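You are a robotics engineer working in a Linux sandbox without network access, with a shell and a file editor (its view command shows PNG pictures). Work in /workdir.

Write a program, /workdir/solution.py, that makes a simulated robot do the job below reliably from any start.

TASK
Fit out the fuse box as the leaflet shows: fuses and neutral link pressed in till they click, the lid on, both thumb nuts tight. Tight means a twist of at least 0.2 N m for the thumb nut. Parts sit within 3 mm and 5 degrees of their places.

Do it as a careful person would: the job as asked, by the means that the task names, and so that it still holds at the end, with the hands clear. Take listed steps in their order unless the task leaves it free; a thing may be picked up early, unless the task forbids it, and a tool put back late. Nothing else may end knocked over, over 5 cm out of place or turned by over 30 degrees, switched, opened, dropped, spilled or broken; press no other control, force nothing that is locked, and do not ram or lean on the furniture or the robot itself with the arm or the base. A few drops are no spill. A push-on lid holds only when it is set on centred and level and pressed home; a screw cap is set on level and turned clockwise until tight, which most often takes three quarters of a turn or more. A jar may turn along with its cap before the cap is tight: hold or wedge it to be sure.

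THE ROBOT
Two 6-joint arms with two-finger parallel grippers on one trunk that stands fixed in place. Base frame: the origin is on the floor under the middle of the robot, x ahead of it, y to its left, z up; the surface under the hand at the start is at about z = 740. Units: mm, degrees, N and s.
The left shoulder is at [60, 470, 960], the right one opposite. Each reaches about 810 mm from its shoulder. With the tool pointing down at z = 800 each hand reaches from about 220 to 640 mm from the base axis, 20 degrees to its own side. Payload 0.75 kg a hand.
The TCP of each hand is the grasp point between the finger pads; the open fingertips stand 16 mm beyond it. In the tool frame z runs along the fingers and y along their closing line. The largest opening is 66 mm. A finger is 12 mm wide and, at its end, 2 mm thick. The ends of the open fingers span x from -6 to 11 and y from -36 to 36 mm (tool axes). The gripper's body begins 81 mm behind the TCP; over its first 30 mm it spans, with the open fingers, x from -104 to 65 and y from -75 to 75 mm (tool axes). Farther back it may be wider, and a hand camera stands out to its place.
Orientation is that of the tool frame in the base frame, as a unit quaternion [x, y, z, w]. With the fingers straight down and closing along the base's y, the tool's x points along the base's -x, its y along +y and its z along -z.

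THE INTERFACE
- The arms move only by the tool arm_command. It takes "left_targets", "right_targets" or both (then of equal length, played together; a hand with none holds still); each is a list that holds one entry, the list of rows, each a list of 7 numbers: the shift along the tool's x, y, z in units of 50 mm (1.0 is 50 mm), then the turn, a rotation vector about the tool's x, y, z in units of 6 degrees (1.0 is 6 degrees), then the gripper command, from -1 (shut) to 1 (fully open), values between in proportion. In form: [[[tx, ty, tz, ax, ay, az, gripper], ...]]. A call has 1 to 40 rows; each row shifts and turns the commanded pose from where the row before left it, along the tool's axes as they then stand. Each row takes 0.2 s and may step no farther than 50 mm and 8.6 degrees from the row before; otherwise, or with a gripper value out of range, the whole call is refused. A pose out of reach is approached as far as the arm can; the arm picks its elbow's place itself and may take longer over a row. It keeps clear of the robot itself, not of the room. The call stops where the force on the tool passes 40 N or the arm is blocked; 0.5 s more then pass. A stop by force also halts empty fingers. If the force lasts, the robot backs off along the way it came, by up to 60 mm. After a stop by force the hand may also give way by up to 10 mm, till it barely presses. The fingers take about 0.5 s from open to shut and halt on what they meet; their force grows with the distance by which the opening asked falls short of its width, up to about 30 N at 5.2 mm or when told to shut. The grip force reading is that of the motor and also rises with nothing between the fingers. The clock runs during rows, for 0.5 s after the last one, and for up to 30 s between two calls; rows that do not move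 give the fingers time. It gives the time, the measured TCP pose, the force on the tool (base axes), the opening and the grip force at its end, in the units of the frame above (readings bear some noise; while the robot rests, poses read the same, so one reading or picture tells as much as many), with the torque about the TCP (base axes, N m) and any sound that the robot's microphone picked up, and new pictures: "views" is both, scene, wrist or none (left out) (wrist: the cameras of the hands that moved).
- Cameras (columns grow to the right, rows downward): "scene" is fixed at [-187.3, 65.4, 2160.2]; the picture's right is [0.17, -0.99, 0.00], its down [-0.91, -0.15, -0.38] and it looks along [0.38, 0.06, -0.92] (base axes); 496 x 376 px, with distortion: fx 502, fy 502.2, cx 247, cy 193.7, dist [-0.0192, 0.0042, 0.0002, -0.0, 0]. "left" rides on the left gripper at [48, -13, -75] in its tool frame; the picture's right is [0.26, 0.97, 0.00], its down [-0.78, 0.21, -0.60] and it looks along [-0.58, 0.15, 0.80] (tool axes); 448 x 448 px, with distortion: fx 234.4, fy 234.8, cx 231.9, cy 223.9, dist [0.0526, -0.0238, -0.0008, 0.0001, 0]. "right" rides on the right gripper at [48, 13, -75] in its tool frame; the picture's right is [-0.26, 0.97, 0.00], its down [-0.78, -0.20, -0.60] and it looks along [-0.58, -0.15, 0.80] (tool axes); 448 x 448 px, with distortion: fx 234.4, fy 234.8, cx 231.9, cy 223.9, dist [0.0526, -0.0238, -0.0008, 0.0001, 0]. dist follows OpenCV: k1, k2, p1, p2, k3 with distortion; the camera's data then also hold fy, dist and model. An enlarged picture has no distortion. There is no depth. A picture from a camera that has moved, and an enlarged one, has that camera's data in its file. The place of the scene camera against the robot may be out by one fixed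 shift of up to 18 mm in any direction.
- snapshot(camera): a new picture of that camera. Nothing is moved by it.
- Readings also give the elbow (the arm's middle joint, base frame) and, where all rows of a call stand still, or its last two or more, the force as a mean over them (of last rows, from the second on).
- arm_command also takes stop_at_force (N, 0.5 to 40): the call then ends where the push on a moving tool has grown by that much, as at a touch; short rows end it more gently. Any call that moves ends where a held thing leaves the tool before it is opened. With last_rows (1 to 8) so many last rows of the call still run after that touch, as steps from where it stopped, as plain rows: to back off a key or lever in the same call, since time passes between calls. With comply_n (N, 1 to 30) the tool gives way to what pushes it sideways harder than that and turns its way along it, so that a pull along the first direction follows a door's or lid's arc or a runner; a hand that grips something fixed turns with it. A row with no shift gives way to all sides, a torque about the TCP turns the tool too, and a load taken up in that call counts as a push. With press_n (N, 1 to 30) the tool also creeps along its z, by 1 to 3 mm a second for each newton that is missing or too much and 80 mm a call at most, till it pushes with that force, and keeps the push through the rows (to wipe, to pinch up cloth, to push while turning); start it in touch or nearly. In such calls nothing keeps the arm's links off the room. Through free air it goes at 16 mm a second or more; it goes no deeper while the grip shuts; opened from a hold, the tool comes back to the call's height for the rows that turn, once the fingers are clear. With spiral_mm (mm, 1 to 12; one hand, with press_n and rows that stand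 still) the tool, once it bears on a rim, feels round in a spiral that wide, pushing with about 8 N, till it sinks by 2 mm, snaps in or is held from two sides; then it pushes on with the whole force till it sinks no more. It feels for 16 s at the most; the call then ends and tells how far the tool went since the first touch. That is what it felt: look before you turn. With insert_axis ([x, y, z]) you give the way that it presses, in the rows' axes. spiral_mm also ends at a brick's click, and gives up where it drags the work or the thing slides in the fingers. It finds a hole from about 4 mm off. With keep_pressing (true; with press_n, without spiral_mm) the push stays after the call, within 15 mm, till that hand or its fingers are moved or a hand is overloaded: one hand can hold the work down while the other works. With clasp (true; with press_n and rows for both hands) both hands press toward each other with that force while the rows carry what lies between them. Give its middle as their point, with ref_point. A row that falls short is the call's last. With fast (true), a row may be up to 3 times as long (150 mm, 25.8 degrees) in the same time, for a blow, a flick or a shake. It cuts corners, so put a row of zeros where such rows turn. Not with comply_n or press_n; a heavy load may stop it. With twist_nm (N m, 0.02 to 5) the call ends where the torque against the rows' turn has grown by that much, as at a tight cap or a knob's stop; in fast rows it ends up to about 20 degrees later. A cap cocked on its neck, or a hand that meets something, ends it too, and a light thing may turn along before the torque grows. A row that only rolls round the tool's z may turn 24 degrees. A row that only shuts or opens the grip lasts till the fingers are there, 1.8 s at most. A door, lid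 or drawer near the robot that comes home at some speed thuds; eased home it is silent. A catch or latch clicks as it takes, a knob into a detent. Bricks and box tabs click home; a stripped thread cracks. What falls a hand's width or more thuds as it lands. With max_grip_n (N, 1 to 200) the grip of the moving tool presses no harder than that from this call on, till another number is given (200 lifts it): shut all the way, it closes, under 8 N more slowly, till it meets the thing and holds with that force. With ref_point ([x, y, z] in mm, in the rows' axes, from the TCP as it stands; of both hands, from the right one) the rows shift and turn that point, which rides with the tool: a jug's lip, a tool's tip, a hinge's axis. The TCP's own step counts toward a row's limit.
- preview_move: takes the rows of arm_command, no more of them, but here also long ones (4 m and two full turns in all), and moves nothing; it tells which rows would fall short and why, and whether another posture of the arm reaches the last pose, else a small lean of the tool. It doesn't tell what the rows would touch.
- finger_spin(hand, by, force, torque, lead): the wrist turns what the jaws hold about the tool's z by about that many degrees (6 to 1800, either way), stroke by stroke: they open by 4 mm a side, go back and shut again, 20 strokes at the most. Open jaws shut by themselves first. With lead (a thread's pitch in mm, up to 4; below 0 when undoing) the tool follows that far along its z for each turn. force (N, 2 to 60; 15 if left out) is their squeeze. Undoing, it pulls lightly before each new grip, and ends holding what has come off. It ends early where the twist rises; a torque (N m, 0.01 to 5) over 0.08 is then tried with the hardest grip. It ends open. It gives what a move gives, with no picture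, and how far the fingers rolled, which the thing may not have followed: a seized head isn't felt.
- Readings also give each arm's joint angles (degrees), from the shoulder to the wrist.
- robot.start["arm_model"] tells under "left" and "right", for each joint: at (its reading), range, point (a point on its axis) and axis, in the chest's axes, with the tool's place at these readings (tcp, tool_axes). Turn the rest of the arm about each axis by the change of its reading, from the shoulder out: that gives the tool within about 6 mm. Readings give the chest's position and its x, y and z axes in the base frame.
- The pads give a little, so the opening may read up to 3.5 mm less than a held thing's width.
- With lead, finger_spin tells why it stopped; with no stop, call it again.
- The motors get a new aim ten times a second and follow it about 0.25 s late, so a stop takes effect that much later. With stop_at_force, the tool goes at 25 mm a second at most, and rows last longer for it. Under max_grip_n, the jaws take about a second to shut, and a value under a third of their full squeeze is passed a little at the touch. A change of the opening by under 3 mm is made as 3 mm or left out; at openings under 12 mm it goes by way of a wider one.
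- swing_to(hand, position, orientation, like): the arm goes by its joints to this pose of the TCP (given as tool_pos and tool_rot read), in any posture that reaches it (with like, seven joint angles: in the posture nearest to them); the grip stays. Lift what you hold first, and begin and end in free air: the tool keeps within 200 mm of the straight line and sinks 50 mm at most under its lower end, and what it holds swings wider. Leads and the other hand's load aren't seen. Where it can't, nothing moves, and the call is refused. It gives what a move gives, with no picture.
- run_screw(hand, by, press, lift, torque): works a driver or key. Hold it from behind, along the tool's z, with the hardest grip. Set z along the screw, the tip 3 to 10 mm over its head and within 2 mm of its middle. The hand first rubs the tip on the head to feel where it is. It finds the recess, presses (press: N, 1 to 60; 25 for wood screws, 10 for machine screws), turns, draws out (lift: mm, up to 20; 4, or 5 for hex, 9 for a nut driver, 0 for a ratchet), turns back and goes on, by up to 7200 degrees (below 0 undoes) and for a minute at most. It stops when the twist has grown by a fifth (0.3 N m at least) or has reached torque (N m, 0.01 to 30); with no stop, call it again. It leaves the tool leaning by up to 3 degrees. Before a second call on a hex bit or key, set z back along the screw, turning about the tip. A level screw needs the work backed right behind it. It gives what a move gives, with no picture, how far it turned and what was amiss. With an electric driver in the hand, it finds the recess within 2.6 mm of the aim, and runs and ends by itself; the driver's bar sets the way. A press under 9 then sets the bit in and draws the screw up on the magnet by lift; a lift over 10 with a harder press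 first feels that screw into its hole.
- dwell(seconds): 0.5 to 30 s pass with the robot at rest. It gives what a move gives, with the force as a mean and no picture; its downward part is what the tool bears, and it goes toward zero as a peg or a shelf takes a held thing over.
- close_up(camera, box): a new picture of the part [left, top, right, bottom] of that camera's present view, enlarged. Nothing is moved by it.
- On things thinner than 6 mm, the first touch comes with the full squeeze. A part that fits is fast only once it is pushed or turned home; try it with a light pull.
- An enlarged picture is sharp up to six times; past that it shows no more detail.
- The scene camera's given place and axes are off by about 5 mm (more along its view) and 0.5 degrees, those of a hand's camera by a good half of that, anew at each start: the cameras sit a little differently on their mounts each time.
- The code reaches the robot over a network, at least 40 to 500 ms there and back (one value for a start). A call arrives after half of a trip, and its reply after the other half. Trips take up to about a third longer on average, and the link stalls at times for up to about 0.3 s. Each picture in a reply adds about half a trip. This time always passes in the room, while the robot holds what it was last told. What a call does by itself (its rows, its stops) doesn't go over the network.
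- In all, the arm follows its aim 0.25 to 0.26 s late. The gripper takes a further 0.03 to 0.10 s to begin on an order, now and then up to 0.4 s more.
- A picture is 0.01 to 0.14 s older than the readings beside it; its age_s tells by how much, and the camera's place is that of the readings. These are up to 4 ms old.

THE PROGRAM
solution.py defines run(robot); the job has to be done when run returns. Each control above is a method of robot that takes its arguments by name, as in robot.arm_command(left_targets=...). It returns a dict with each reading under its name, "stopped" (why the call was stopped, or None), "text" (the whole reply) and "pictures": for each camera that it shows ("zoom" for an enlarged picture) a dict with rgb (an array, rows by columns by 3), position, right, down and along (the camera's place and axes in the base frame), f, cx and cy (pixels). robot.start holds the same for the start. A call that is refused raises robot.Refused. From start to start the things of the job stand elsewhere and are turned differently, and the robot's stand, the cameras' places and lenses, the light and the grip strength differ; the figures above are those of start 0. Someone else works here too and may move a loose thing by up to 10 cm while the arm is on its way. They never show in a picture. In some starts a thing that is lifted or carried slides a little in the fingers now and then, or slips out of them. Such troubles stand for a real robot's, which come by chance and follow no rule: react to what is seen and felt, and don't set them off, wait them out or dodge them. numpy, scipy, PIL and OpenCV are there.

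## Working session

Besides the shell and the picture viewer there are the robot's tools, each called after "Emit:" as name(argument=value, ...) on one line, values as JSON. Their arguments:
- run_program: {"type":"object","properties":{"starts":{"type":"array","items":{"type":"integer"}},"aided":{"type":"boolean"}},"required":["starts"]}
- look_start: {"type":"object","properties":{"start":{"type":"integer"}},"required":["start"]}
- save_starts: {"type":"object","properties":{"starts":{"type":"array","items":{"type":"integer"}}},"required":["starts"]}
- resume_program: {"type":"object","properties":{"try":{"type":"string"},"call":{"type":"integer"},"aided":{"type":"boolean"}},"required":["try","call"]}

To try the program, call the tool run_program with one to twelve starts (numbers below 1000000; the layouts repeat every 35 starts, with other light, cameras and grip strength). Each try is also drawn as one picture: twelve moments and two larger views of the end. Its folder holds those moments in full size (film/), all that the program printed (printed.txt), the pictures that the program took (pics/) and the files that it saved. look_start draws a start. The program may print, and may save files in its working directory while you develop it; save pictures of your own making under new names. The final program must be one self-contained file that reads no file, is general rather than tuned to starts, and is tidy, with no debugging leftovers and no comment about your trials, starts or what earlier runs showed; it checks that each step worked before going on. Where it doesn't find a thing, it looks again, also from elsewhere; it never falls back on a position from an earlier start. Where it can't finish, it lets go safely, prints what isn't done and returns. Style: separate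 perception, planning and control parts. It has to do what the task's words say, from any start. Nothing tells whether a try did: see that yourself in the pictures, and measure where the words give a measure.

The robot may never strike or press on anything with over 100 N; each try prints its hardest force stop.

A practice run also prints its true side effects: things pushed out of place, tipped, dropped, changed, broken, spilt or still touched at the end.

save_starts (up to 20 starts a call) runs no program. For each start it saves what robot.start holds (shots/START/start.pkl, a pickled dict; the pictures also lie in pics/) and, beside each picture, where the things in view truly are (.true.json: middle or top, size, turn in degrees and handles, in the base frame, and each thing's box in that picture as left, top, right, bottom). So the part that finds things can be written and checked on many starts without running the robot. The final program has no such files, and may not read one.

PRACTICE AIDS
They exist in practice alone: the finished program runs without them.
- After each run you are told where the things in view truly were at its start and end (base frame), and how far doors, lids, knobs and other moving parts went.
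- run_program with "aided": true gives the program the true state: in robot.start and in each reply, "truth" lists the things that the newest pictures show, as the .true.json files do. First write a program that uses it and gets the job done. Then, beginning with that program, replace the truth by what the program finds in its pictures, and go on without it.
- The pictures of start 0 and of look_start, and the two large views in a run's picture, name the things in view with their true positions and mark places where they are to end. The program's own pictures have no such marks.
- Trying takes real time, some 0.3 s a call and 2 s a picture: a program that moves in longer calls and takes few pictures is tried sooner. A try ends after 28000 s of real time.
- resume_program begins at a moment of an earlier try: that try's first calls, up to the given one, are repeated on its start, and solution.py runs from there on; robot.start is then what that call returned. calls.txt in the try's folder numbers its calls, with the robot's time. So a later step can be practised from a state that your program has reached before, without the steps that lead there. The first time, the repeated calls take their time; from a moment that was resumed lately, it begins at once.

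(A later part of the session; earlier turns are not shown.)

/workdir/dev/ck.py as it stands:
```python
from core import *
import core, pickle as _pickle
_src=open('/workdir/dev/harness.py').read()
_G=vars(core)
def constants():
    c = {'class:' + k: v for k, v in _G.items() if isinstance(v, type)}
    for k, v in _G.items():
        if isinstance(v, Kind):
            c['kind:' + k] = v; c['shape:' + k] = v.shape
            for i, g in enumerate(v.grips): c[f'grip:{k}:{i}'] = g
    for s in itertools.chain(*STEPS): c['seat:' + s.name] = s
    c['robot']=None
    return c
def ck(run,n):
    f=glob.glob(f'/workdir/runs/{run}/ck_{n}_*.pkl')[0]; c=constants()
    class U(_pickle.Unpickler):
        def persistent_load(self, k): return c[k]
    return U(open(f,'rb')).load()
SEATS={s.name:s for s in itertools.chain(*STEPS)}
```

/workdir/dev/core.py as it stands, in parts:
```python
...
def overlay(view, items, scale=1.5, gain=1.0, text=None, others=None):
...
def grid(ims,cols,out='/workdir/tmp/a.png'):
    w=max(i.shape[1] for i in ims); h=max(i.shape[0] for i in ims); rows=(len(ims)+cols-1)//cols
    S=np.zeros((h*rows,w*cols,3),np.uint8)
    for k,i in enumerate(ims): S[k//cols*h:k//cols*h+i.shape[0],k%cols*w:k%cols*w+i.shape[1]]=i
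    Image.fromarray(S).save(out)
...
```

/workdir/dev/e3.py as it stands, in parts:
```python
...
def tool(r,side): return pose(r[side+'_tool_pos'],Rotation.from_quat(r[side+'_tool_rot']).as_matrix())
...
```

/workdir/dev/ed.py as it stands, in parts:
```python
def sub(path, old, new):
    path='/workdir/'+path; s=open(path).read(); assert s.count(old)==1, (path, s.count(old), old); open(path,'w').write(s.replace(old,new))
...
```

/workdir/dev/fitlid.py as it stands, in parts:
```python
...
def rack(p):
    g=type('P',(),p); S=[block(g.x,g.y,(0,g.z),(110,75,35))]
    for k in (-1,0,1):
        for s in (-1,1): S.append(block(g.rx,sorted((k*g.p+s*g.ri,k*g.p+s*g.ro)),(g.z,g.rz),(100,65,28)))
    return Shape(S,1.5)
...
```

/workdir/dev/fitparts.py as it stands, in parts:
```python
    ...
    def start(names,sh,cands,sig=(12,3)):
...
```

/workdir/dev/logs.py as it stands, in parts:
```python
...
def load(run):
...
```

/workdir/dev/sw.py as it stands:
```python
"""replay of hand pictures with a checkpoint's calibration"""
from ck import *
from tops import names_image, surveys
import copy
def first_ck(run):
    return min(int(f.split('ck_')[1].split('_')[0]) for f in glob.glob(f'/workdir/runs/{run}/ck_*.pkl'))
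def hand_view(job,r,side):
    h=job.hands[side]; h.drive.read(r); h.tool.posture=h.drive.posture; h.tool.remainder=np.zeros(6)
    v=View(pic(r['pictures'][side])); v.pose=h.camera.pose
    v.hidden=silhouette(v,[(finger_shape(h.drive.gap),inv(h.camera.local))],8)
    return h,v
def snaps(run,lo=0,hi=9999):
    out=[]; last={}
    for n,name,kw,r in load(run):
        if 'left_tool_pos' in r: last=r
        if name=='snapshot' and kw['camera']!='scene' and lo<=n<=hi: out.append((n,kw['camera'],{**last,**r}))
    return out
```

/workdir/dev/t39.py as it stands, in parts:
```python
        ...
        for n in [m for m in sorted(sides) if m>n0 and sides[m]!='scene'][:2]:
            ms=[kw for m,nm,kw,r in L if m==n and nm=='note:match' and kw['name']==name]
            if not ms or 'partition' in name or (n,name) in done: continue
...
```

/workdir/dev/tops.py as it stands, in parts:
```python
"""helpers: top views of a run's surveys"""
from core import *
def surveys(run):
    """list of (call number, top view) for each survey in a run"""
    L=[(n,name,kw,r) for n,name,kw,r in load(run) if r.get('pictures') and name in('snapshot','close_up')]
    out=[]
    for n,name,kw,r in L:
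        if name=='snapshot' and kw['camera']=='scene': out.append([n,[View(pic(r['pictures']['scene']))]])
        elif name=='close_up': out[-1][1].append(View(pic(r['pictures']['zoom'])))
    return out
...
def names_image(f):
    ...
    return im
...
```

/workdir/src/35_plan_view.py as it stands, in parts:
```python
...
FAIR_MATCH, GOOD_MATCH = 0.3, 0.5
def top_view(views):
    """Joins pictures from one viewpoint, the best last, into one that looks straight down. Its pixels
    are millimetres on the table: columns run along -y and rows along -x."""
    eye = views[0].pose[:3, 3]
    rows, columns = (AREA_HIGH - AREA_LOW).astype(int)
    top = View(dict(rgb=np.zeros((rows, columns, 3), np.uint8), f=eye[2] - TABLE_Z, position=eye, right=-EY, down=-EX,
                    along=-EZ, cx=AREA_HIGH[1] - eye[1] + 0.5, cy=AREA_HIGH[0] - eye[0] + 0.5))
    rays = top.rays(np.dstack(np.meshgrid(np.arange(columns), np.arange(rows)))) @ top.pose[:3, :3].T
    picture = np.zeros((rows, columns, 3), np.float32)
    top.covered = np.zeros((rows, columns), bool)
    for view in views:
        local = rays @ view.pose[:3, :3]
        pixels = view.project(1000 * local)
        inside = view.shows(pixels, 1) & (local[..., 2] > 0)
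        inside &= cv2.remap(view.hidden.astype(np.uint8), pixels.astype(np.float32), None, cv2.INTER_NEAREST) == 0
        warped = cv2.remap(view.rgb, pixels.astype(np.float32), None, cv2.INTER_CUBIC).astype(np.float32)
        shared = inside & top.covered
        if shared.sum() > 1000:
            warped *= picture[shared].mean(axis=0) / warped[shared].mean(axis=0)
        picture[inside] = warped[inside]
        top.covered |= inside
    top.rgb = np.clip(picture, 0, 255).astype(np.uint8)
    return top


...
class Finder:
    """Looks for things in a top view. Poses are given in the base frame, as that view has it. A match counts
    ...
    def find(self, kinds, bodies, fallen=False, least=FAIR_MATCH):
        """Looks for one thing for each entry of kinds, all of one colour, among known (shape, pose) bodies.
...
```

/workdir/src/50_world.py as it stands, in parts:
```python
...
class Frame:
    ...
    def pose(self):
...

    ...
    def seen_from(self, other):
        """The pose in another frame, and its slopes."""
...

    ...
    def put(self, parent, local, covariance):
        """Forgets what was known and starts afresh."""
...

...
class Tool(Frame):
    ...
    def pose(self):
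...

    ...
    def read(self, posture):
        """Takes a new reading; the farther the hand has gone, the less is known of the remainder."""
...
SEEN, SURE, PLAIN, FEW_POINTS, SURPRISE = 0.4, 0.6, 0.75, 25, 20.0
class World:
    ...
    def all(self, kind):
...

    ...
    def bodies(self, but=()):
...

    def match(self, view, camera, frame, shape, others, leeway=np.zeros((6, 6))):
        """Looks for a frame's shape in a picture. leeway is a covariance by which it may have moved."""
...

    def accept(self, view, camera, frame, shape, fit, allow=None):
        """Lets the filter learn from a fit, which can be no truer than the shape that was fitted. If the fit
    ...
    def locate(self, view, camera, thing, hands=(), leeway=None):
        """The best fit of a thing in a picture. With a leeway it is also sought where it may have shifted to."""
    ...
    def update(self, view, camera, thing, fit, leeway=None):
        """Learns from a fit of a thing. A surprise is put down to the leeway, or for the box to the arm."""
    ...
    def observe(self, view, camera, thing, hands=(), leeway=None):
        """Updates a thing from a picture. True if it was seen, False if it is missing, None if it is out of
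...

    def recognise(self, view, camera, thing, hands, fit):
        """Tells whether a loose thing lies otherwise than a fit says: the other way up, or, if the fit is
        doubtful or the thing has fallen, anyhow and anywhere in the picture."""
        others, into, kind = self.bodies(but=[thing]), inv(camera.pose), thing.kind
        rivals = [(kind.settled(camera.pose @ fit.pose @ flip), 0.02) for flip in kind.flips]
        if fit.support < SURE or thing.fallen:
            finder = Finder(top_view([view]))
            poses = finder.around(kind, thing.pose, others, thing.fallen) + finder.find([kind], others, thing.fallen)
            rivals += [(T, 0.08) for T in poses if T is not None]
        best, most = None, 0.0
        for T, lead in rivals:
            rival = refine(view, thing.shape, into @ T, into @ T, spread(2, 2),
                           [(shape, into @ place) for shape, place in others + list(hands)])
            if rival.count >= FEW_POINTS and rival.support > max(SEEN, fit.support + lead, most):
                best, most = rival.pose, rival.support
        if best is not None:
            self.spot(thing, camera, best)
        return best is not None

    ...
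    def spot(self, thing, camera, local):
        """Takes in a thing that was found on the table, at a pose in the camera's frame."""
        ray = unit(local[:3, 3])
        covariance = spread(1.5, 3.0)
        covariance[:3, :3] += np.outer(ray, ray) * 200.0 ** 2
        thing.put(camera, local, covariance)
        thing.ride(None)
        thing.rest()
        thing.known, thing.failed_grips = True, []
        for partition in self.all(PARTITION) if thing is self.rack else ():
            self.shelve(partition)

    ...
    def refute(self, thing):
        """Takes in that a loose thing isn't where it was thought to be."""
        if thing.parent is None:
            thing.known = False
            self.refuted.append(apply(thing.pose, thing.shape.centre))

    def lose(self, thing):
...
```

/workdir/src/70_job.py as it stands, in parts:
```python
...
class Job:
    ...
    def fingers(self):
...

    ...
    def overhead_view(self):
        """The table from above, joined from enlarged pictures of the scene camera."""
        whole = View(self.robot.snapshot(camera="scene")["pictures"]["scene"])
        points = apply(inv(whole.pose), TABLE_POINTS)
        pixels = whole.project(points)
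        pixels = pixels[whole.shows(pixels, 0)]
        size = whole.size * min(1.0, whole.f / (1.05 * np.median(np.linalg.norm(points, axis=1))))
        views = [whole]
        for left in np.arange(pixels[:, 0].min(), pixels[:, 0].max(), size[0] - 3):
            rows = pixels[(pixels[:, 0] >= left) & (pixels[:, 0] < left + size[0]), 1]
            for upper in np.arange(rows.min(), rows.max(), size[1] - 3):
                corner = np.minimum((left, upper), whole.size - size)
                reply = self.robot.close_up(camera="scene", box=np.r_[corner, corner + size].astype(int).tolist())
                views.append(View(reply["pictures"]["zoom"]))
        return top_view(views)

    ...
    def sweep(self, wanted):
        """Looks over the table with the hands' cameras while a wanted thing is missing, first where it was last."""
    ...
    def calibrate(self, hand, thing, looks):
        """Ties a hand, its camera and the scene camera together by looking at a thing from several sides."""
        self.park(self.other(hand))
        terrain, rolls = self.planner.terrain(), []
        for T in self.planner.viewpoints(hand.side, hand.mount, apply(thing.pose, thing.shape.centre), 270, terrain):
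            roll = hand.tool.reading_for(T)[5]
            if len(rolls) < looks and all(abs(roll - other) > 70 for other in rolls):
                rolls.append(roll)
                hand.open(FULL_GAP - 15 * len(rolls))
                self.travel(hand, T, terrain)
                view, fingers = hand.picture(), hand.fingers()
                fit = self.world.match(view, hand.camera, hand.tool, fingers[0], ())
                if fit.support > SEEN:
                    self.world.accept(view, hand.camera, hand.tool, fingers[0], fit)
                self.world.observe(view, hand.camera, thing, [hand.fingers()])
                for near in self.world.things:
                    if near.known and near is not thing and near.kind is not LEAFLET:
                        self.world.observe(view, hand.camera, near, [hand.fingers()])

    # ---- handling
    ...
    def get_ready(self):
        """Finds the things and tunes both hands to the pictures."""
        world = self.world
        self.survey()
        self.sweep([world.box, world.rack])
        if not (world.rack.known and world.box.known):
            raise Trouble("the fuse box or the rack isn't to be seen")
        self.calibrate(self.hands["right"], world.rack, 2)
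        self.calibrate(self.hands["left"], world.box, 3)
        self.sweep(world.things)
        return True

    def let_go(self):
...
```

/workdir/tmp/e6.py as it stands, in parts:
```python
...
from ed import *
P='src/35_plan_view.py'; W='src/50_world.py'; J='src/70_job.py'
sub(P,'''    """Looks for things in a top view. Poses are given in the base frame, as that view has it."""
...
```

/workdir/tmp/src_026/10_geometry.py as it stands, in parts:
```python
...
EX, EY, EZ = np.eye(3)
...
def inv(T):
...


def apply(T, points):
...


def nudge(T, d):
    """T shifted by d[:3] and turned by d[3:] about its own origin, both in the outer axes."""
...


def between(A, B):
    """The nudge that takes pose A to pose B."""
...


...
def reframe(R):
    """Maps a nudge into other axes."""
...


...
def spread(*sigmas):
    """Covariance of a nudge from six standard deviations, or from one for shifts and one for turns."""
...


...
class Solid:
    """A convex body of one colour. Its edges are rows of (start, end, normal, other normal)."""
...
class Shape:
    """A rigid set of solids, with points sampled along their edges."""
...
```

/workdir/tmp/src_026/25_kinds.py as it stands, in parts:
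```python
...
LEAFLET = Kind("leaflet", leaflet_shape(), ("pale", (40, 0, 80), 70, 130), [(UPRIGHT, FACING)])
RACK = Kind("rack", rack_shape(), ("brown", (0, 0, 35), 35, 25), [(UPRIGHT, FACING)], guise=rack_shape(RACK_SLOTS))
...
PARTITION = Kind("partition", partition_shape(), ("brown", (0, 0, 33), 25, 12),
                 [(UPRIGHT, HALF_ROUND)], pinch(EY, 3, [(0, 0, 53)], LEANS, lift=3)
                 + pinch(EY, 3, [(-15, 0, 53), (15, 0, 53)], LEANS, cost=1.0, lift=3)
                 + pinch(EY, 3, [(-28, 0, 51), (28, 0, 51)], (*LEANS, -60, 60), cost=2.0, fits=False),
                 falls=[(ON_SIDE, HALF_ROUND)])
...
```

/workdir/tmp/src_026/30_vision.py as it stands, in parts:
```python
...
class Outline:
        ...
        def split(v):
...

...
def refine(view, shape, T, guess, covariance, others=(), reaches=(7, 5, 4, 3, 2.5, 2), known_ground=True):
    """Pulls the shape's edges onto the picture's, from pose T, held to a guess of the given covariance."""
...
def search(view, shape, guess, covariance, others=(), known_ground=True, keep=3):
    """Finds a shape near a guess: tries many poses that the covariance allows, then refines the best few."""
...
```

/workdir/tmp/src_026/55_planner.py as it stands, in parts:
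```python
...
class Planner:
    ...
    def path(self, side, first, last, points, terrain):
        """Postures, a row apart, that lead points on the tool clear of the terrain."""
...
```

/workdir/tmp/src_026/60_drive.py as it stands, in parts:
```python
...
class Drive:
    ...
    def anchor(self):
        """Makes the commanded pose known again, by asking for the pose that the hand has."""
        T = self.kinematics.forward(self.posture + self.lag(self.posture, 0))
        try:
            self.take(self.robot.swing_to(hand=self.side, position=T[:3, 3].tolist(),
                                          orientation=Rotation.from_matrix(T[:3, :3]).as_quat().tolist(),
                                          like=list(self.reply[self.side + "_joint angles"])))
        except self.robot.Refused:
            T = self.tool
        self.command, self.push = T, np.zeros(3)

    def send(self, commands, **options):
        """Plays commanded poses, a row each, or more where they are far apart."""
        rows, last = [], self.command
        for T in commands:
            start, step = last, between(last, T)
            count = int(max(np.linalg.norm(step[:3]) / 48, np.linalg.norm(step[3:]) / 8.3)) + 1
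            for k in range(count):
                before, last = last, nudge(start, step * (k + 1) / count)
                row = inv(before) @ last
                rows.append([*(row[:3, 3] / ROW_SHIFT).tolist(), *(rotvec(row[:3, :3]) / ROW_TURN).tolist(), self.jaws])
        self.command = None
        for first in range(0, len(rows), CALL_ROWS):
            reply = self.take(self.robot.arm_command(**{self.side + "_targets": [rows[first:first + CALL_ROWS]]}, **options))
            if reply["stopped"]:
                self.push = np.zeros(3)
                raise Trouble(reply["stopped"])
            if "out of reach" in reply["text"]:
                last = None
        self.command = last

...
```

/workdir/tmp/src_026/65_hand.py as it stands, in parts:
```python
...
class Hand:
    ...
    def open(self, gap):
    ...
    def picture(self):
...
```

```bash
cd /workdir/dev; cat > rp.py <<'EOF'
"""replay of the calibration looks of a run"""
from sw import *
kinds={k.name:k for k in globals().values() if isinstance(k,Kind)}
class Fake:
    def __init__(s,start): s.start=start; s.reply=None
    def snapshot(s,camera): return s.reply
def prepared(run):
    f=f'/workdir/tmp/rp_{run}.pkl'
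    if not os.path.exists(f):
        n0=first_ck(run); pickle.dump([e for e in load(run) if e[0]<=n0 and e[1]!='close_up'],open(f,'wb'))
    return pickle.load(open(f,'rb'))
def begin(run,rng=None,size=0):
    L=prepared(run); start=dict(L[0][3]); start['pictures']={k:pic(p) for k,p in start['pictures'].items()}
    robot=Fake(start); job=Job(robot); W=job.world
    eye=[r for n,nm,kw,r in L if nm=='snapshot' and kw['camera']=='scene'][0]['pictures']['scene']['position']
    top=pose(eye,np.c_[-EY,-EX,-EZ]); 
    things=[kw for n,nm,kw,r in L if nm=='note:match'][0]['things']
    W.overhead.put(None,top if rng is None else nudge(top,size*rng.normal(size=6)*(8,8,8,.3,.3,.3)),spread(12,0.5))
    for nm,T in things:
        if nm=='partition': continue
        t=[t for t in W.all(kinds[nm]) if not t.known][0]; W.spot(t,W.overhead,inv(top)@T)
    if rng is not None:
        for h in job.hands.values(): h.tool.offsets=size*rng.normal(size=6)*(0.4,0.6,0.8,1,1.7,1)
    def looks():
        for n,nm,kw,r in L:
            if nm in('arm_command','swing_to'):
                for h in job.hands.values(): h.read(r)
            if nm=='snapshot' and kw['camera']!='scene' and any(m==n and k.get('name')=='fingers' for m,_,k,_ in L):
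                robot.reply=dict(r,pictures={k:pic(p) for k,p in r['pictures'].items()})
                yield n,job.hands[kw['camera']]
    return job,looks()
def last_ck(run):
    return ck(run,max(int(f.split('ck_')[1].split('_')[0]) for f in glob.glob(f'/workdir/runs/{run}/ck_*.pkl')))
EOF
cat > t43.py <<'EOF'
from rp import *
import time
for run in sys.argv[1:]:
    job,looks=begin(run); W=job.world
    n,hand=next(looks); view,fingers=hand.picture(),hand.fingers()
    fit=W.match(view,hand.camera,hand.tool,fingers[0],()); W.accept(view,hand.camera,hand.tool,fingers[0],fit)
    R=hand.camera.pose[:3,:3]; guess,sl=W.rack.seen_from(hand.camera); cov=sl@W.belief.covariance@sl.T
    def rep(tag,f):
        d=between(guess,f.pose); print(run,tag,'sup %.2f merit %.2f n %d'%(f.support,f.merit,f.count),np.r_[R@d[:3],R@d[3:]],'maha %.1f'%np.sqrt(d@np.linalg.solve(cov,d)))
    print('sigma',np.sqrt(np.diag(reframe(R)@cov@reframe(R).T)))
    rep('rack',W.locate(view,hand.camera,W.rack,[hand.fingers()]))
    t0=time.time(); into=inv(W.rack.pose)
    sc=Shape([Solid(apply(into@t.pose,s.points),s.colour,s.weight) for t in W.things if t.known and t.kind is not LEAFLET for s in t.shape.solids],4.0)
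    t1=time.time(); f=W.match(view,hand.camera,W.rack,sc,[hand.fingers()]); rep('scenery',f); print('   t',t1-t0,time.time()-t1)
    oth=[(s,f.pose@into@T) for s,T in W.bodies([W.rack])]+[(fingers[0],inv(hand.camera.pose)@hand.pose)]
    rep('rack from scenery',refine(view,RACK.shape,f.pose,f.pose,spread(3,1),oth))
EOF
OMP_NUM_THREADS=1 python3 t43.py 029_start120 025_start42 025_start44 029_start105
```

```text
sigma [19.66 25.15 13.21  2.62  1.85  3.59]
029_start120 rack sup 0.55 merit 0.52 n 741 [ 4.31 15.29 35.28  2.67 -3.4   3.81] maha 3.0
029_start120 scenery sup 0.56 merit 0.54 n 707 [15.16 19.72 10.13 -0.7  -3.15  3.02] maha 2.3
   t 0.22895407676696777 0.6804733276367188
029_start120 rack from scenery sup 0.66 merit 0.65 n 481 [15.27 18.83  8.17 -0.79 -3.26  3.89] maha 2.5
sigma [22.49 29.02 13.5   2.59  1.9   3.58]
025_start42 rack sup 0.63 merit 0.63 n 606 [-4.09 -6.84 -3.36 -2.13  0.06 -2.35] maha 1.2
025_start42 scenery sup 0.43 merit 0.42 n 546 [ -1.53 -39.86  -2.99  -2.58   0.31   0.76] maha 1.5
   t 0.24287962913513184 0.6661036014556885
025_start42 rack from scenery sup 0.30 merit 0.29 n 438 [ -2.8  -38.83  -3.24  -2.56   0.18   0.54] maha 1.5
sigma [23.59 27.77 13.47  2.64  1.83  3.58]
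025_start44 rack sup 0.50 merit 0.50 n 660 [30.78 14.25 10.7   1.62 -1.64 -0.19] maha 1.4
025_start44 scenery sup 0.57 merit 0.56 n 716 [31.78 15.91  9.79  0.17 -3.1  -1.35] maha 2.2
   t 0.22551584243774414 0.6633174419403076
025_start44 rack from scenery sup 0.68 merit 0.67 n 424 [32.41 15.96  7.45 -0.23 -2.95 -1.22] maha 2.2
sigma [26.44 26.71 14.58  2.09  2.54  3.5 ]
029_start105 rack sup 0.70 merit 0.70 n 445 [ 9.12  3.84 -2.37  0.64 -1.86  0.09] maha 1.2
029_start105 scenery sup 0.54 merit 0.54 n 809 [ 9.38  2.5  -2.28 -1.11 -1.7  -0.26] maha 1.3
   t 0.1917276382446289 0.47055530548095703
029_start105 rack from scenery sup 0.72 merit 0.72 n 421 [ 8.91  3.64 -1.82 -0.94 -1.72 -0.2 ] maha 1.2
```

```bash
cd /workdir/dev; grep -m22 " see" ../runs/025_start42/dev.txt | cut -c1-110; cat > t43.py <<'EOF'
from rp import *
import time
ims=[]
for run in sys.argv[1:]:
    job,looks=begin(run); W=job.world
    n,hand=next(looks); view,fingers=hand.picture(),hand.fingers()
    fit=W.match(view,hand.camera,hand.tool,fingers[0],()); W.accept(view,hand.camera,hand.tool,fingers[0],fit)
    R=hand.camera.pose[:3,:3]; guess,sl=W.rack.seen_from(hand.camera); cov=sl@W.belief.covariance@sl.T
    def rep(tag,f):
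        d=between(guess,f.pose); print(run,tag,'sup %.2f merit %.2f n %d'%(f.support,f.merit,f.count),np.r_[R@d[:3],R@d[3:]],'maha %.1f'%np.sqrt(d@np.linalg.solve(cov,d)))
    f0=W.locate(view,hand.camera,W.rack,[hand.fingers()]); rep('rack',f0)
    into=inv(W.rack.pose); fing=[(fingers[0],inv(hand.camera.pose)@hand.pose)]
    sc=Shape([Solid(apply(into@t.pose,s.points),s.colour,s.weight) for t in W.things if t.known and t.kind is not LEAFLET for s in t.shape.solids],4.0)
    f=W.match(view,hand.camera,W.rack,sc,[hand.fingers()]); rep('scenery',f)
    f1=refine(view,sc,f0.pose,guess,2.5*cov,fing); rep('scenery from rack',f1)
    ims+=[overlay(view,[(sc,g.pose)],1.5,1.2,run,fing) for g in (f,f1)]
grid(ims,2)
EOF
OMP_NUM_THREADS=1 python3 t43.py 029_start120 025_start42
```

```text
  16   151s       see  fingers            sup 0.61 n 282 d [-2.1  1.4 -2.   0.2  0.1  0.1]
  16   151s       see  rack#1             sup 0.65 n 625 d [-4.1 -6.7 -3.2 -2.5 -0.1 -2.4]
  16   152s       see  fuse box#2         sup 0.38 n 350 d [-4.1 -5.6 -5.4 -0.9 -0.   1.1]
  16   152s       see  yellow cover#4     sup 0.05 n  72 d [-2.3 -1.4  0.6 -0.1  0.   0.5]
  16   152s       see  fuse#9             sup 0.30 n 452 d [ -1.1 -10.6   0.5   0.1   0.1   2. ]
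  16   153s       see  fuse#10            sup 0.64 n 607 d [ -1.1 -30.3  -3.3   0.6  -0.7   0.5]
  16   153s       see  wide grommet#12    sup 0.75 n 385 d [ -0.6 -21.1  -0.6   0.3  -0.1  -2.2]
  16   153s       see  narrow grommet#13  sup 0.78 n 287 d [  4.9 -19.6  -5.8  -0.6   1.   -1.5]
  16   153s       see  narrow grommet#14  sup 0.78 n 321 d [ -2.4 -14.7   1.5   0.2   0.4  -0.6]
  16   154s       see  partition#15       sup 0.74 n 329 d [ 0.3  0.8 -1.3  2.3  0.1  0.9]
  16   154s       see  partition#16       sup 0.67 n 273 d [-0.   0.7 -0.1  0.9 -0.1 -0.3]
  16   154s       see  partition#17       sup 0.57 n 285 d [ 0.1  1.2 -0.3 -3.5 -0.2 -0.8]
  20   171s       see  fingers            sup 0.75 n 283 d [-0.   0.1  0.9 -0.   0.1 -0.1]
  20   172s       see  rack#1             sup 0.62 n 687 d [-4.9  4.7  1.1  0.5  0.8  0.3]
  20   172s       see  fuse box#2         sup 0.45 n  80 d [-0.4 -0.3 -0.7 -0.1 -0.1  0.3]
  20   172s       see  yellow cover#4     sup 0.73 n 638 d [ -3.6 -16.1   4.2  -0.7   0.3  -0.7]
  20   172s       see  fuse#9             sup 0.16 n  72 d [ 2.5 -7.8 -0.   0.1  0.1  3.9]
  20   173s       see  fuse#10            sup 0.64 n 378 d [-0.8 -2.3 -1.6 -0.5  0.5  1. ]
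  20   173s       see  wide grommet#12    sup 0.78 n 491 d [ 0.7 -1.2  0.1 -1.  -0.2  0.4]
  20   173s       see  narrow grommet#14  sup 0.81 n 311 d [ 0.9 -0.3  0.6 -0.4  0.  -0.5]
  20   173s       see  partition#15       sup 0.60 n 273 d [ 0.2  1.3 -0.3 -0.1  0.  -0.3]
  20   174s       see  partition#16       sup 0.62 n 273 d [-0.2  0.  -0.3  0.1 -0.  -0.3]
029_start120 rack sup 0.55 merit 0.52 n 741 [ 4.31 15.29 35.28  2.67 -3.4   3.81] maha 3.0
029_start120 scenery sup 0.56 merit 0.54 n 707 [15.16 19.72 10.13 -0.7  -3.15  3.02] maha 2.3
029_start120 scenery from rack sup 0.26 merit 0.23 n 725 [ 6.26 15.59 31.71  2.89 -3.72  2.72] maha 2.7
025_start42 rack sup 0.63 merit 0.63 n 606 [-4.09 -6.84 -3.36 -2.13  0.06 -2.35] maha 1.2
025_start42 scenery sup 0.43 merit 0.42 n 546 [ -1.53 -39.86  -2.99  -2.58   0.31   0.76] maha 1.5
025_start42 scenery from rack sup 0.28 merit 0.28 n 610 [-3.96 -6.54 -5.05 -1.41  0.46 -2.11] maha 0.8
```

View /workdir/tmp/a.png

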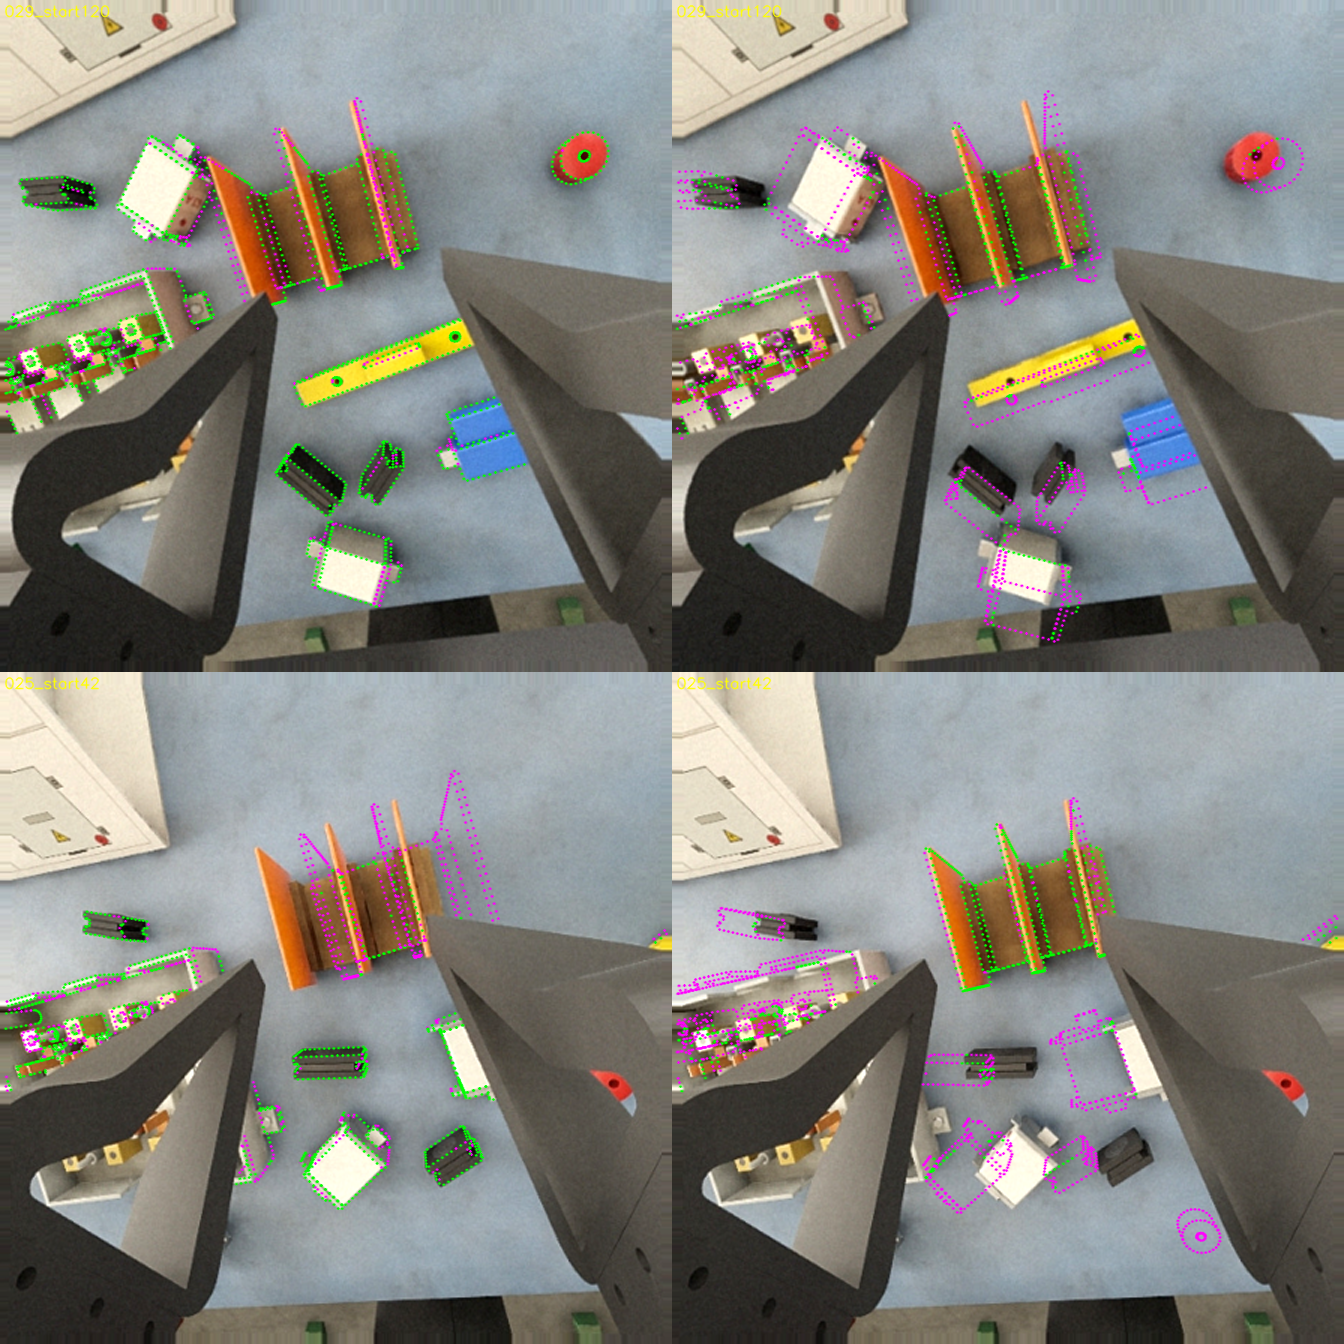

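```bash
cd /workdir/dev; cat > t44.py <<'EOF'
"""how often does the scenery search find the best optimum under added errors"""
from rp import *
import time
rng=np.random.default_rng(1)
for run in sys.argv[1:]:
    res={'right':[],'left':[]}
    for trial in range(4):
        job,looks=begin(run,rng,0.0 if trial==0 else 0.8); W=job.world; seen=set()
        for n,hand in looks:
            if hand.side in seen: continue
            seen.add(hand.side); anchor=W.rack if hand.side=='right' else W.box
            view,fingers=hand.picture(),hand.fingers()
            fit=W.match(view,hand.camera,hand.tool,fingers[0],()); W.accept(view,hand.camera,hand.tool,fingers[0],fit)
            into=inv(anchor.pose)
            sc=Shape([Solid(apply(into@t.pose,s.points),s.colour,s.weight) for t in W.things if t.known and t.kind is not LEAFLET for s in t.shape.solids],4.0)
            f=W.match(view,hand.camera,anchor,sc,[hand.fingers()]); res[hand.side].append(f)
    print(run,*[s[0]+': '+' '.join('%.2f%s'%(f.support,'' if np.linalg.norm((f.pose-max(r,key=lambda f:f.support).pose)[:3,3])<5 else '!') for f in r) for s,r in res.items()],flush=True)
EOF
R=$(ls ../runs | grep -E "^(025|029)_"); (OMP_NUM_THREADS=1 python3 t44.py $(echo $R | cut -d' ' -f1-12) > ../tmp/o1.txt 2>&1 &  OMP_NUM_THREADS=1 python3 t44.py $(echo $R | cut -d' ' -f13-24) > ../tmp/o2.txt 2>&1; wait); cat ../tmp/o1.txt ../tmp/o2.txt
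```

```text
025_start38 r: 0.45 0.43! 0.48 0.47 l: 0.59 0.59 0.59 0.60
025_start39 r: 0.52 0.51 0.49 0.50 l: 0.60 0.60 0.59 0.60
025_start40 r: 0.53 0.55 0.52 0.58 l: 0.65 0.66 0.62 0.66
025_start42 r: 0.43 0.41! 0.43 0.24! l: 0.65 0.63 0.65 0.62
025_start43 r: 0.65 0.66 0.65 0.65 l: 0.60 0.61 0.61 0.60
025_start44 r: 0.57 0.59 0.56 0.58 l: 0.67 0.68 0.67 0.66
025_start46 r: 0.59 0.60 0.60 0.60 l: 0.64 0.63 0.63 0.64
025_start47 r: 0.63 0.62 0.60 0.60 l: 0.64 0.64 0.63 0.63
025_start48 r: 0.49 0.48 0.48 0.46 l: 0.64 0.60 0.62 0.57
025_start50 r: 0.54 0.59 0.54 0.56 l: 0.64 0.65 0.63 0.64
025_start52 r: 0.63 0.64 0.64 0.64 l: 0.61 0.61 0.61 0.61
025_start53 r: 0.40 0.39 0.38 0.36 l: 0.65 0.63 0.63 0.62
029_start105 r: 0.54 0.55 0.53 0.54 l: 0.66 0.63 0.66 0.66
029_start108 r: 0.55 0.53 0.52 0.53 l: 0.64 0.63 0.63 0.64
029_start120 r: 0.56! 0.58 0.54 0.59 l: 0.62 0.62 0.62 0.64
029_start147 r: 0.50 0.46 0.53 0.40! l: 0.58 0.54 0.58 0.52
029_start38 r: 0.53 0.53 0.52 0.53 l: 0.60 0.59 0.59 0.60
029_start53 r: 0.54 0.59 0.54 0.54 l: 0.65 0.66 0.65 0.65
029_start71 r: 0.64 0.64 0.64 0.64 l: 0.65 0.65 0.66 0.65
029_start72 r: 0.58 0.61 0.56 0.56 l: 0.56 0.59 0.56 0.56
029_start76 r: 0.53 0.52 0.53 0.49 l: 0.61 0.60 0.61 0.57
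029_start79 r: 0.59 0.59 0.56 0.58 l: 0.69 0.70 0.66 0.68
029_start80 r: 0.59 0.60 0.60 0.59 l: 0.61 0.61 0.60 0.60
029_start84 r: 0.58 0.58 0.59 0.60 l: 0.66 0.65 0.65 0.65
```

```bash
cd /workdir; cp -r src tmp/src_030pre; cat > tmp/e60.py <<'EOF'
import sys; sys.path.insert(0,'/workdir/dev')
from ed import *
sub('src/50_world.py','''    def recognise(self, view, camera, thing, hands, fit):''','''    def align(self, view, camera, anchor, hands):
        """Updates all things from a picture whose camera may be far off. They are first sought as one body
        round an anchor, which is harder to mistake than any one of them. Gives those that are missing."""
        things = [thing for thing in self.things if thing.known and thing.kind is not LEAFLET]
        places = [inv(anchor.pose) @ thing.pose for thing in things]
        scenery = Shape([Solid(apply(T, solid.points), solid.colour, solid.weight)
                         for thing, T in zip(things, places) for solid in thing.shape.solids], 4.0)
        rough = self.match(view, camera, anchor, scenery, hands).pose
        bodies = [(thing.shape, rough @ T) for thing, T in zip(things, places)]
        fingers, missing = [(shape, inv(camera.pose) @ T) for shape, T in hands], []
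        for k, thing in enumerate(things):
            fit = search(view, *bodies[k], spread(3, 2), bodies[:k] + bodies[k + 1:] + fingers)
            if fit.count >= FEW_POINTS and fit.support >= 1.2 * SEEN:
                self.update(view, camera, thing, fit)
            elif fit.count >= 4 * FEW_POINTS and fit.support < SEEN:
                missing.append(thing)
        return missing

    def recognise(self, view, camera, thing, hands, fit):''')
sub('src/70_job.py','''                self.world.observe(view, hand.camera, thing, [hand.fingers()])
                for near in self.world.things:
                    if near.known and near is not thing and near.kind is not LEAFLET:
                        self.world.observe(view, hand.camera, near, [hand.fingers()])
''','''                self.world.align(view, hand.camera, thing, [hand.fingers()])
''')
EOF
python3 tmp/e60.py; cd dev; cat > t45.py <<'EOF'
"""replay of the whole calibration with align"""
from rp import *
import core
rng=np.random.default_rng(2)
LOG=[]
_up=World.update
def up(w,view,camera,thing,fit,leeway=None):
    LOG.append((thing,fit.support)); return _up(w,view,camera,thing,fit,leeway)
World.update=up
for run in sys.argv[1:]:
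    for trial in range(2):
        job,looks=begin(run,rng,0.8*trial); W=job.world; out=[]
        for n,hand in looks:
            anchor=W.rack if hand.side=='right' else W.box
            view,fingers=hand.picture(),hand.fingers()
            fit=W.match(view,hand.camera,hand.tool,fingers[0],())
            if fit.support>SEEN: W.accept(view,hand.camera,hand.tool,fingers[0],fit)
            LOG.clear(); miss=W.align(view,hand.camera,anchor,[hand.fingers()]); s=dict(LOG)
            out.append('%s%d:%s/%s%s'%(hand.side[0],len(LOG),*(('%.2f'%s[t])[1:] if t in s else '-' for t in (W.rack,W.box)),''.join('!'+t.kind.name[:3] for t in miss)))
        b=W.box.pose[:2,3]; 
        print(run[1:3],run[9:],*out,'box',(b-(np.round((b-(23.4,0))/50)*50+(23.4,0))).round(),'rack',(W.rack.pose[:2,3]-b-(90,-236)).round(),flush=True)
EOF
R=$(ls ../runs | grep -E "^(025|029)_"); (OMP_NUM_THREADS=1 timeout 570 python3 t45.py $(echo $R | cut -d' ' -f1-12) > ../tmp/o1.txt 2>&1 &  OMP_NUM_THREADS=1 timeout 570 python3 t45.py $(echo $R | cut -d' ' -f13-24) > ../tmp/o2.txt 2>&1; wait); cat ../tmp/o1.txt ../tmp/o2.txt
```

```text
25 38 r9:.68/.73 r8:.66/.62!fus l8:-/.66 l5:-/.66 l4:-/.68 box [ 1. -1.] rack [-0.  0.]
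25 38 r9:.67/.69 r8:.67/.62!fus l9:.48/.65 l5:-/.67 l4:-/.68 box [ 0. -0.] rack [-1.  1.]
25 39 r13:.74/.64 r12:.66/.63 l7:.56/.65 l4:-/.66 l7:-/.66 box [3. 5.] rack [2. 2.]
25 39 r13:.74/.64 r12:.66/.61 l7:.58/.65 l4:-/.65 l7:-/.66 box [3. 4.] rack [2. 1.]
25 40 r11:.67/.76 r9:.65/.58 l11:.56/.66 l4:-/.66!lid l9:.56/.68 box [-2. -4.] rack [-0.  1.]
25 40 r11:.66/.76 r9:.65/.58 l11:.56/.66 l4:-/.67!lid l9:.56/.68 box [-2. -4.] rack [-1.  1.]
25 42 r7:-/.52!rac!par r7:-/.71!par l5:-/.70!rac l3:-/.69!fus l9:-/.70 box [1. 1.] rack [  5. -40.]
25 42 r7:-/.51!rac!par!par r7:-/.71!par l5:-/.69!rac l3:-/.69!fus l9:-/.70 box [0. 1.] rack [  5. -40.]
25 43 r12:.70/.70 r12:.65/.51 l3:.50/.66!lid l8:-/.69 l7:-/.68 box [-2.  2.] rack [-2. -0.]
25 43 r12:.70/.71 r12:.65/.51 l3:.50/.65 l8:-/.69 l8:-/.68 box [-2.  3.] rack [-3. -1.]
25 44 r12:.68/.63 r10:.69/.66 l12:.50/.71 l8:-/.69 l8:-/.70 box [-0.  1.] rack [-1.  1.]
25 44 r12:.65/.63 r10:.70/.66 l12:.48/.71 l8:-/.69 l8:-/.71 box [ 0. -1.] rack [-1.  1.]
25 46 r10:.64/.61 r11:.64/.71 l10:.57/.65 l6:-/.64!lid l11:.59/.64 box [1. 9.] rack [-1. -0.]
25 46 r10:.68/.60 r11:.67/.71 l10:.58/.65 l6:-/.64!lid l11:.58/.64 box [3. 9.] rack [-3. -1.]
25 47 r12:.69/.66 r11:.73/.59 l14:.69/.66 l7:-/.65 l12:.67/.66 box [1. 6.] rack [ 0. -0.]
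25 47 r12:.69/.65 r11:.73/.59 l14:.69/.66 l7:-/.65 l12:.68/.66 box [-1.  6.] rack [0. 0.]
25 48 r12:.64/.57 r11:.64/.61 l7:-/.66 l7:-/.66 l6:-/.69!fus box [1. 3.] rack [-3. -0.]
25 48 r12:.65/.56 r11:.64/.61 l7:-/.65 l7:-/.66!fus l6:-/.68!fus box [3. 5.] rack [-4. -0.]
25 50 r13:.66/.52 r12:.67/.62 l6:-/.65!lid l6:-/.64 l9:-/.68 box [-2.  0.] rack [-1.  0.]
25 50 r13:.63/.52 r12:.66/.61 l6:-/.66 l6:-/.64 l9:-/.68 box [-3. -1.] rack [-0.  0.]
25 52 r10:.68/.55 r13:.65/.59 l6:-/.66 l9:-/.66 l7:-/.66 box [-5.  1.] rack [0. 0.]
25 52 r10:.67/.55 r13:.65/.59 l6:-/.66 l9:-/.66 l7:-/.66 box [-6.  2.] rack [-0.  0.]
25 53 r7:-/.65!rac!par!par r5:-/.62!rac!par!par l11:.59/.66 l6:-/.66 l6:-/.67 box [ 2. -0.] rack [ 5. 28.]
25 53 r7:-/.64!rac!par!par!par r5:-/.61!rac!par!par l11:.61/.66 l6:-/.65 l6:-/.67 box [3. 0.] rack [ 4. 28.]
29 105 r7:.73/.61 r7:.68/.60 l6:-/.67 l1:-/.67!lid l2:-/.70 box [-6.  1.] rack [-1.  1.]
29 105 r7:.72/.60 r7:.68/.60 l6:-/.67 l1:-/.67!lid l2:-/.70 box [-6.  2.] rack [-2.  1.]
29 108 r10:.63/.49 r11:.70/.56 l10:.59/.66 l5:-/.69 l4:-/.69 box [-0. -2.] rack [0. 1.]
29 108 r10:.63/.49 r11:.69/.56 l10:.57/.66 l5:-/.68 l4:-/.69 box [-0. -3.] rack [-1. -0.]
29 120 r13:.67/.58 r13:.71/.62 l5:.67/.66 l11:.69/.68 l7:-/.68 box [-3.  1.] rack [-1.  0.]
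29 120 r13:.67/.57 r13:.71/.63 l5:.64/.66 l11:.69/.68 l7:-/.69 box [-2.  2.] rack [-1. -0.]
29 147 r10:.65/.61 r10:.66/.71 l5:.55/.66 l11:.61/.66 l8:.52/.68 box [1. 1.] rack [3. 1.]
29 147 r10:.65/.61 r10:.67/.71 l5:.55/.66 l11:.61/.66 l8:.52/.67 box [-0.  2.] rack [3. 1.]
29 38 r10:.69/.71 r10:.64/.58 l7:-/.66!lid l4:-/.66 l3:-/.68 box [ 0. -1.] rack [1. 1.]
29 38 r10:.69/.71 r10:.64/.58 l7:-/.65 l4:-/.66 l3:-/.68 box [ 1. -0.] rack [1. 1.]
29 53 r11:.65/.57 r11:.66/.60 l9:.54/.67 l5:-/.65 l7:-/.68 box [2. 0.] rack [1. 2.]
29 53 r11:.65/.57 r11:.68/.60 l8:-/.67 l5:-/.66 l7:-/.68 box [ 3. -1.] rack [1. 2.]
29 71 r13:.67/.65 r9:.65/.74 l11:.49/.67 l5:-/.64 l8:-/.66 box [-0. -4.] rack [-2. -0.]
29 71 r13:.69/.64 r9:.66/.74 l11:.49/.67 l5:-/.63 l8:-/.66 box [ 1. -4.] rack [-4. -1.]
29 72 r9:.67/.60 r10:.69/.69 l5:.52/.62 l8:.55/.63 l10:.51/.62 box [ 7. -1.] rack [-2. -0.]
29 72 r9:.67/.60 r10:.71/.69 l5:.52/.62 l8:.55/.63 l10:.51/.62 box [ 5. -1.] rack [-2. -0.]
29 76 r10:.66/.61 r11:.61/.53 l12:.59/.68 l7:-/.66 l11:.68/.66 box [-2.  1.] rack [-2.  0.]
29 76 r10:.66/.60 r11:.61/.54 l12:.63/.68 l7:-/.66 l11:.68/.65 box [-0.  2.] rack [-3.  0.]
29 79 r10:.69/.63 r10:.68/.61 l12:.63/.70 l10:-/.68 l9:-/.72 box [ 1. -0.] rack [-1.  1.]
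29 79 r10:.68/.65 r10:.67/.61 l12:.61/.70 l10:-/.68 l9:-/.71 box [ 1. -1.] rack [-1.  1.]
29 80 r10:.64/.62 r11:.64/.61 l6:.49/.65!lid l10:.51/.65 l9:.55/.66 box [8. 2.] rack [1. 1.]
29 80 r10:.63/.61 r11:.64/.61 l6:.48/.64!lid l10:.51/.66 l9:.55/.66 box [7. 2.] rack [0. 1.]
29 84 r12:.66/.62 r11:.71/.51 l9:.59/.68!lid l4:-/.70 l9:-/.70 box [-1.  2.] rack [0. 1.]
29 84 r12:.66/.61 r11:.73/.51 l9:.59/.68!lid l4:-/.70 l9:-/.70 box [0. 2.] rack [-0.  1.]
```

```bash
cd /workdir; cat > tmp/e61.py <<'EOF'
import sys; sys.path.insert(0,'/workdir/dev')
from ed import *
sub('src/50_world.py','''which is harder to mistake than any one of them. Gives those that are missing."""''','''which is harder to mistake than any one of them."""''')
sub('src/50_world.py','''        fingers, missing = [(shape, inv(camera.pose) @ T) for shape, T in hands], []
''','''        fingers = [(shape, inv(camera.pose) @ T) for shape, T in hands]
''')
sub('src/50_world.py','''            elif fit.count >= 4 * FEW_POINTS and fit.support < SEEN:
                missing.append(thing)
        return missing
''','''            elif thing is self.rack and fit.count >= 4 * FEW_POINTS and fit.support < 0.9 * SEEN:
                self.refute(thing)
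''')
sub('src/50_world.py','''        """Takes in that a loose thing isn't where it was thought to be."""
        if thing.parent is None:
            thing.known = False
            self.refuted.append(apply(thing.pose, thing.shape.centre))
''','''        """Takes in that a thing on the table, and what rides on it, isn't where it was thought to be."""
        if thing.parent is None:
            self.refuted.append(apply(thing.pose, thing.shape.centre))
            for other in self.things:
                other.known &= thing not in (other, other.parent)
''')
sub('src/70_job.py','''        self.sweep(world.things)
        return True
''','''        self.sweep(world.things)
        return world.rack.known
''')
EOF
python3 tmp/e61.py; cd dev; cat > t46.py <<'EOF'
"""rack found from hand views"""
from rp import *
for run in sys.argv[1:]:
    job,looks=begin(run); W=job.world; out=[]
    for n,hand in looks:
        anchor=W.rack if hand.side=='right' else W.box
        view,fingers=hand.picture(),hand.fingers()
        fit=W.match(view,hand.camera,hand.tool,fingers[0],())
        if fit.support>SEEN: W.accept(view,hand.camera,hand.tool,fingers[0],fit)
        W.align(view,hand.camera,anchor,[hand.fingers()])
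        if hand.side=='right':
            view.pose=hand.camera.pose
            f=Finder(top_view([view]),W.refuted); T=f.find([RACK],W.bodies([W.rack,*W.all(PARTITION)])+[hand.fingers()],False,1.2*FAIR_MATCH)[0]
            out.append((W.rack.known,None if T is None else (T[:2,3]-W.box.pose[:2,3]-(90,-236)).round()))
    print(run,out,flush=True)
EOF
R=$(ls ../runs | grep -E "^(025|029)_"); (OMP_NUM_THREADS=1 timeout 570 python3 t46.py $(echo $R | cut -d' ' -f1-12) > ../tmp/o1.txt 2>&1 &  OMP_NUM_THREADS=1 timeout 570 python3 t46.py $(echo $R | cut -d' ' -f13-24) > ../tmp/o2.txt 2>&1; wait); cat ../tmp/o1.txt ../tmp/o2.txt | sed 's/array//g'
```

```text
025_start38 [(True, ([-0.,  0.])), (True, ([0., 1.]))]
025_start39 [(True, ([3., 2.])), (True, None)]
025_start40 [(True, ([-1.,  0.])), (True, ([-0.,  0.]))]
025_start42 [(False, None), (False, None)]
025_start43 [(True, ([-2.,  0.])), (True, ([-2.,  0.]))]
025_start44 [(True, ([-1.,  1.])), (True, ([0., 1.]))]
025_start46 [(True, ([-0.,  0.])), (True, ([ 0., -0.]))]
025_start47 [(True, ([-1.,  0.])), (True, ([-1.,  0.]))]
025_start48 [(True, ([-2.,  1.])), (True, ([-1.,  1.]))]
025_start50 [(True, ([1., 1.])), (True, ([2., 1.]))]
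025_start52 [(True, ([-0., -0.])), (True, ([-1., -0.]))]
025_start53 [(False, ([3., 1.])), (False, ([3., 1.]))]
029_start105 [(True, ([-2.,  2.])), (True, ([-1.,  1.]))]
029_start108 [(True, ([1., 2.])), (True, ([0., 1.]))]
029_start120 [(True, ([1., 1.])), (True, ([2., 1.]))]
029_start147 [(True, ([1., 1.])), (True, ([1., 0.]))]
029_start38 [(True, ([0., 1.])), (True, ([0., 0.]))]
029_start53 [(True, ([4., 3.])), (True, ([3., 2.]))]
029_start71 [(True, ([-0.,  1.])), (True, ([-0.,  0.]))]
029_start72 [(True, ([-2.,  0.])), (True, ([-1.,  0.]))]
029_start76 [(True, ([-1.,  1.])), (True, ([-0.,  1.]))]
029_start79 [(True, ([0., 1.])), (True, ([1., 1.]))]
029_start80 [(True, ([-0.,  1.])), (True, ([0., 1.]))]
029_start84 [(True, ([1., 1.])), (True, ([0., 1.]))]
```

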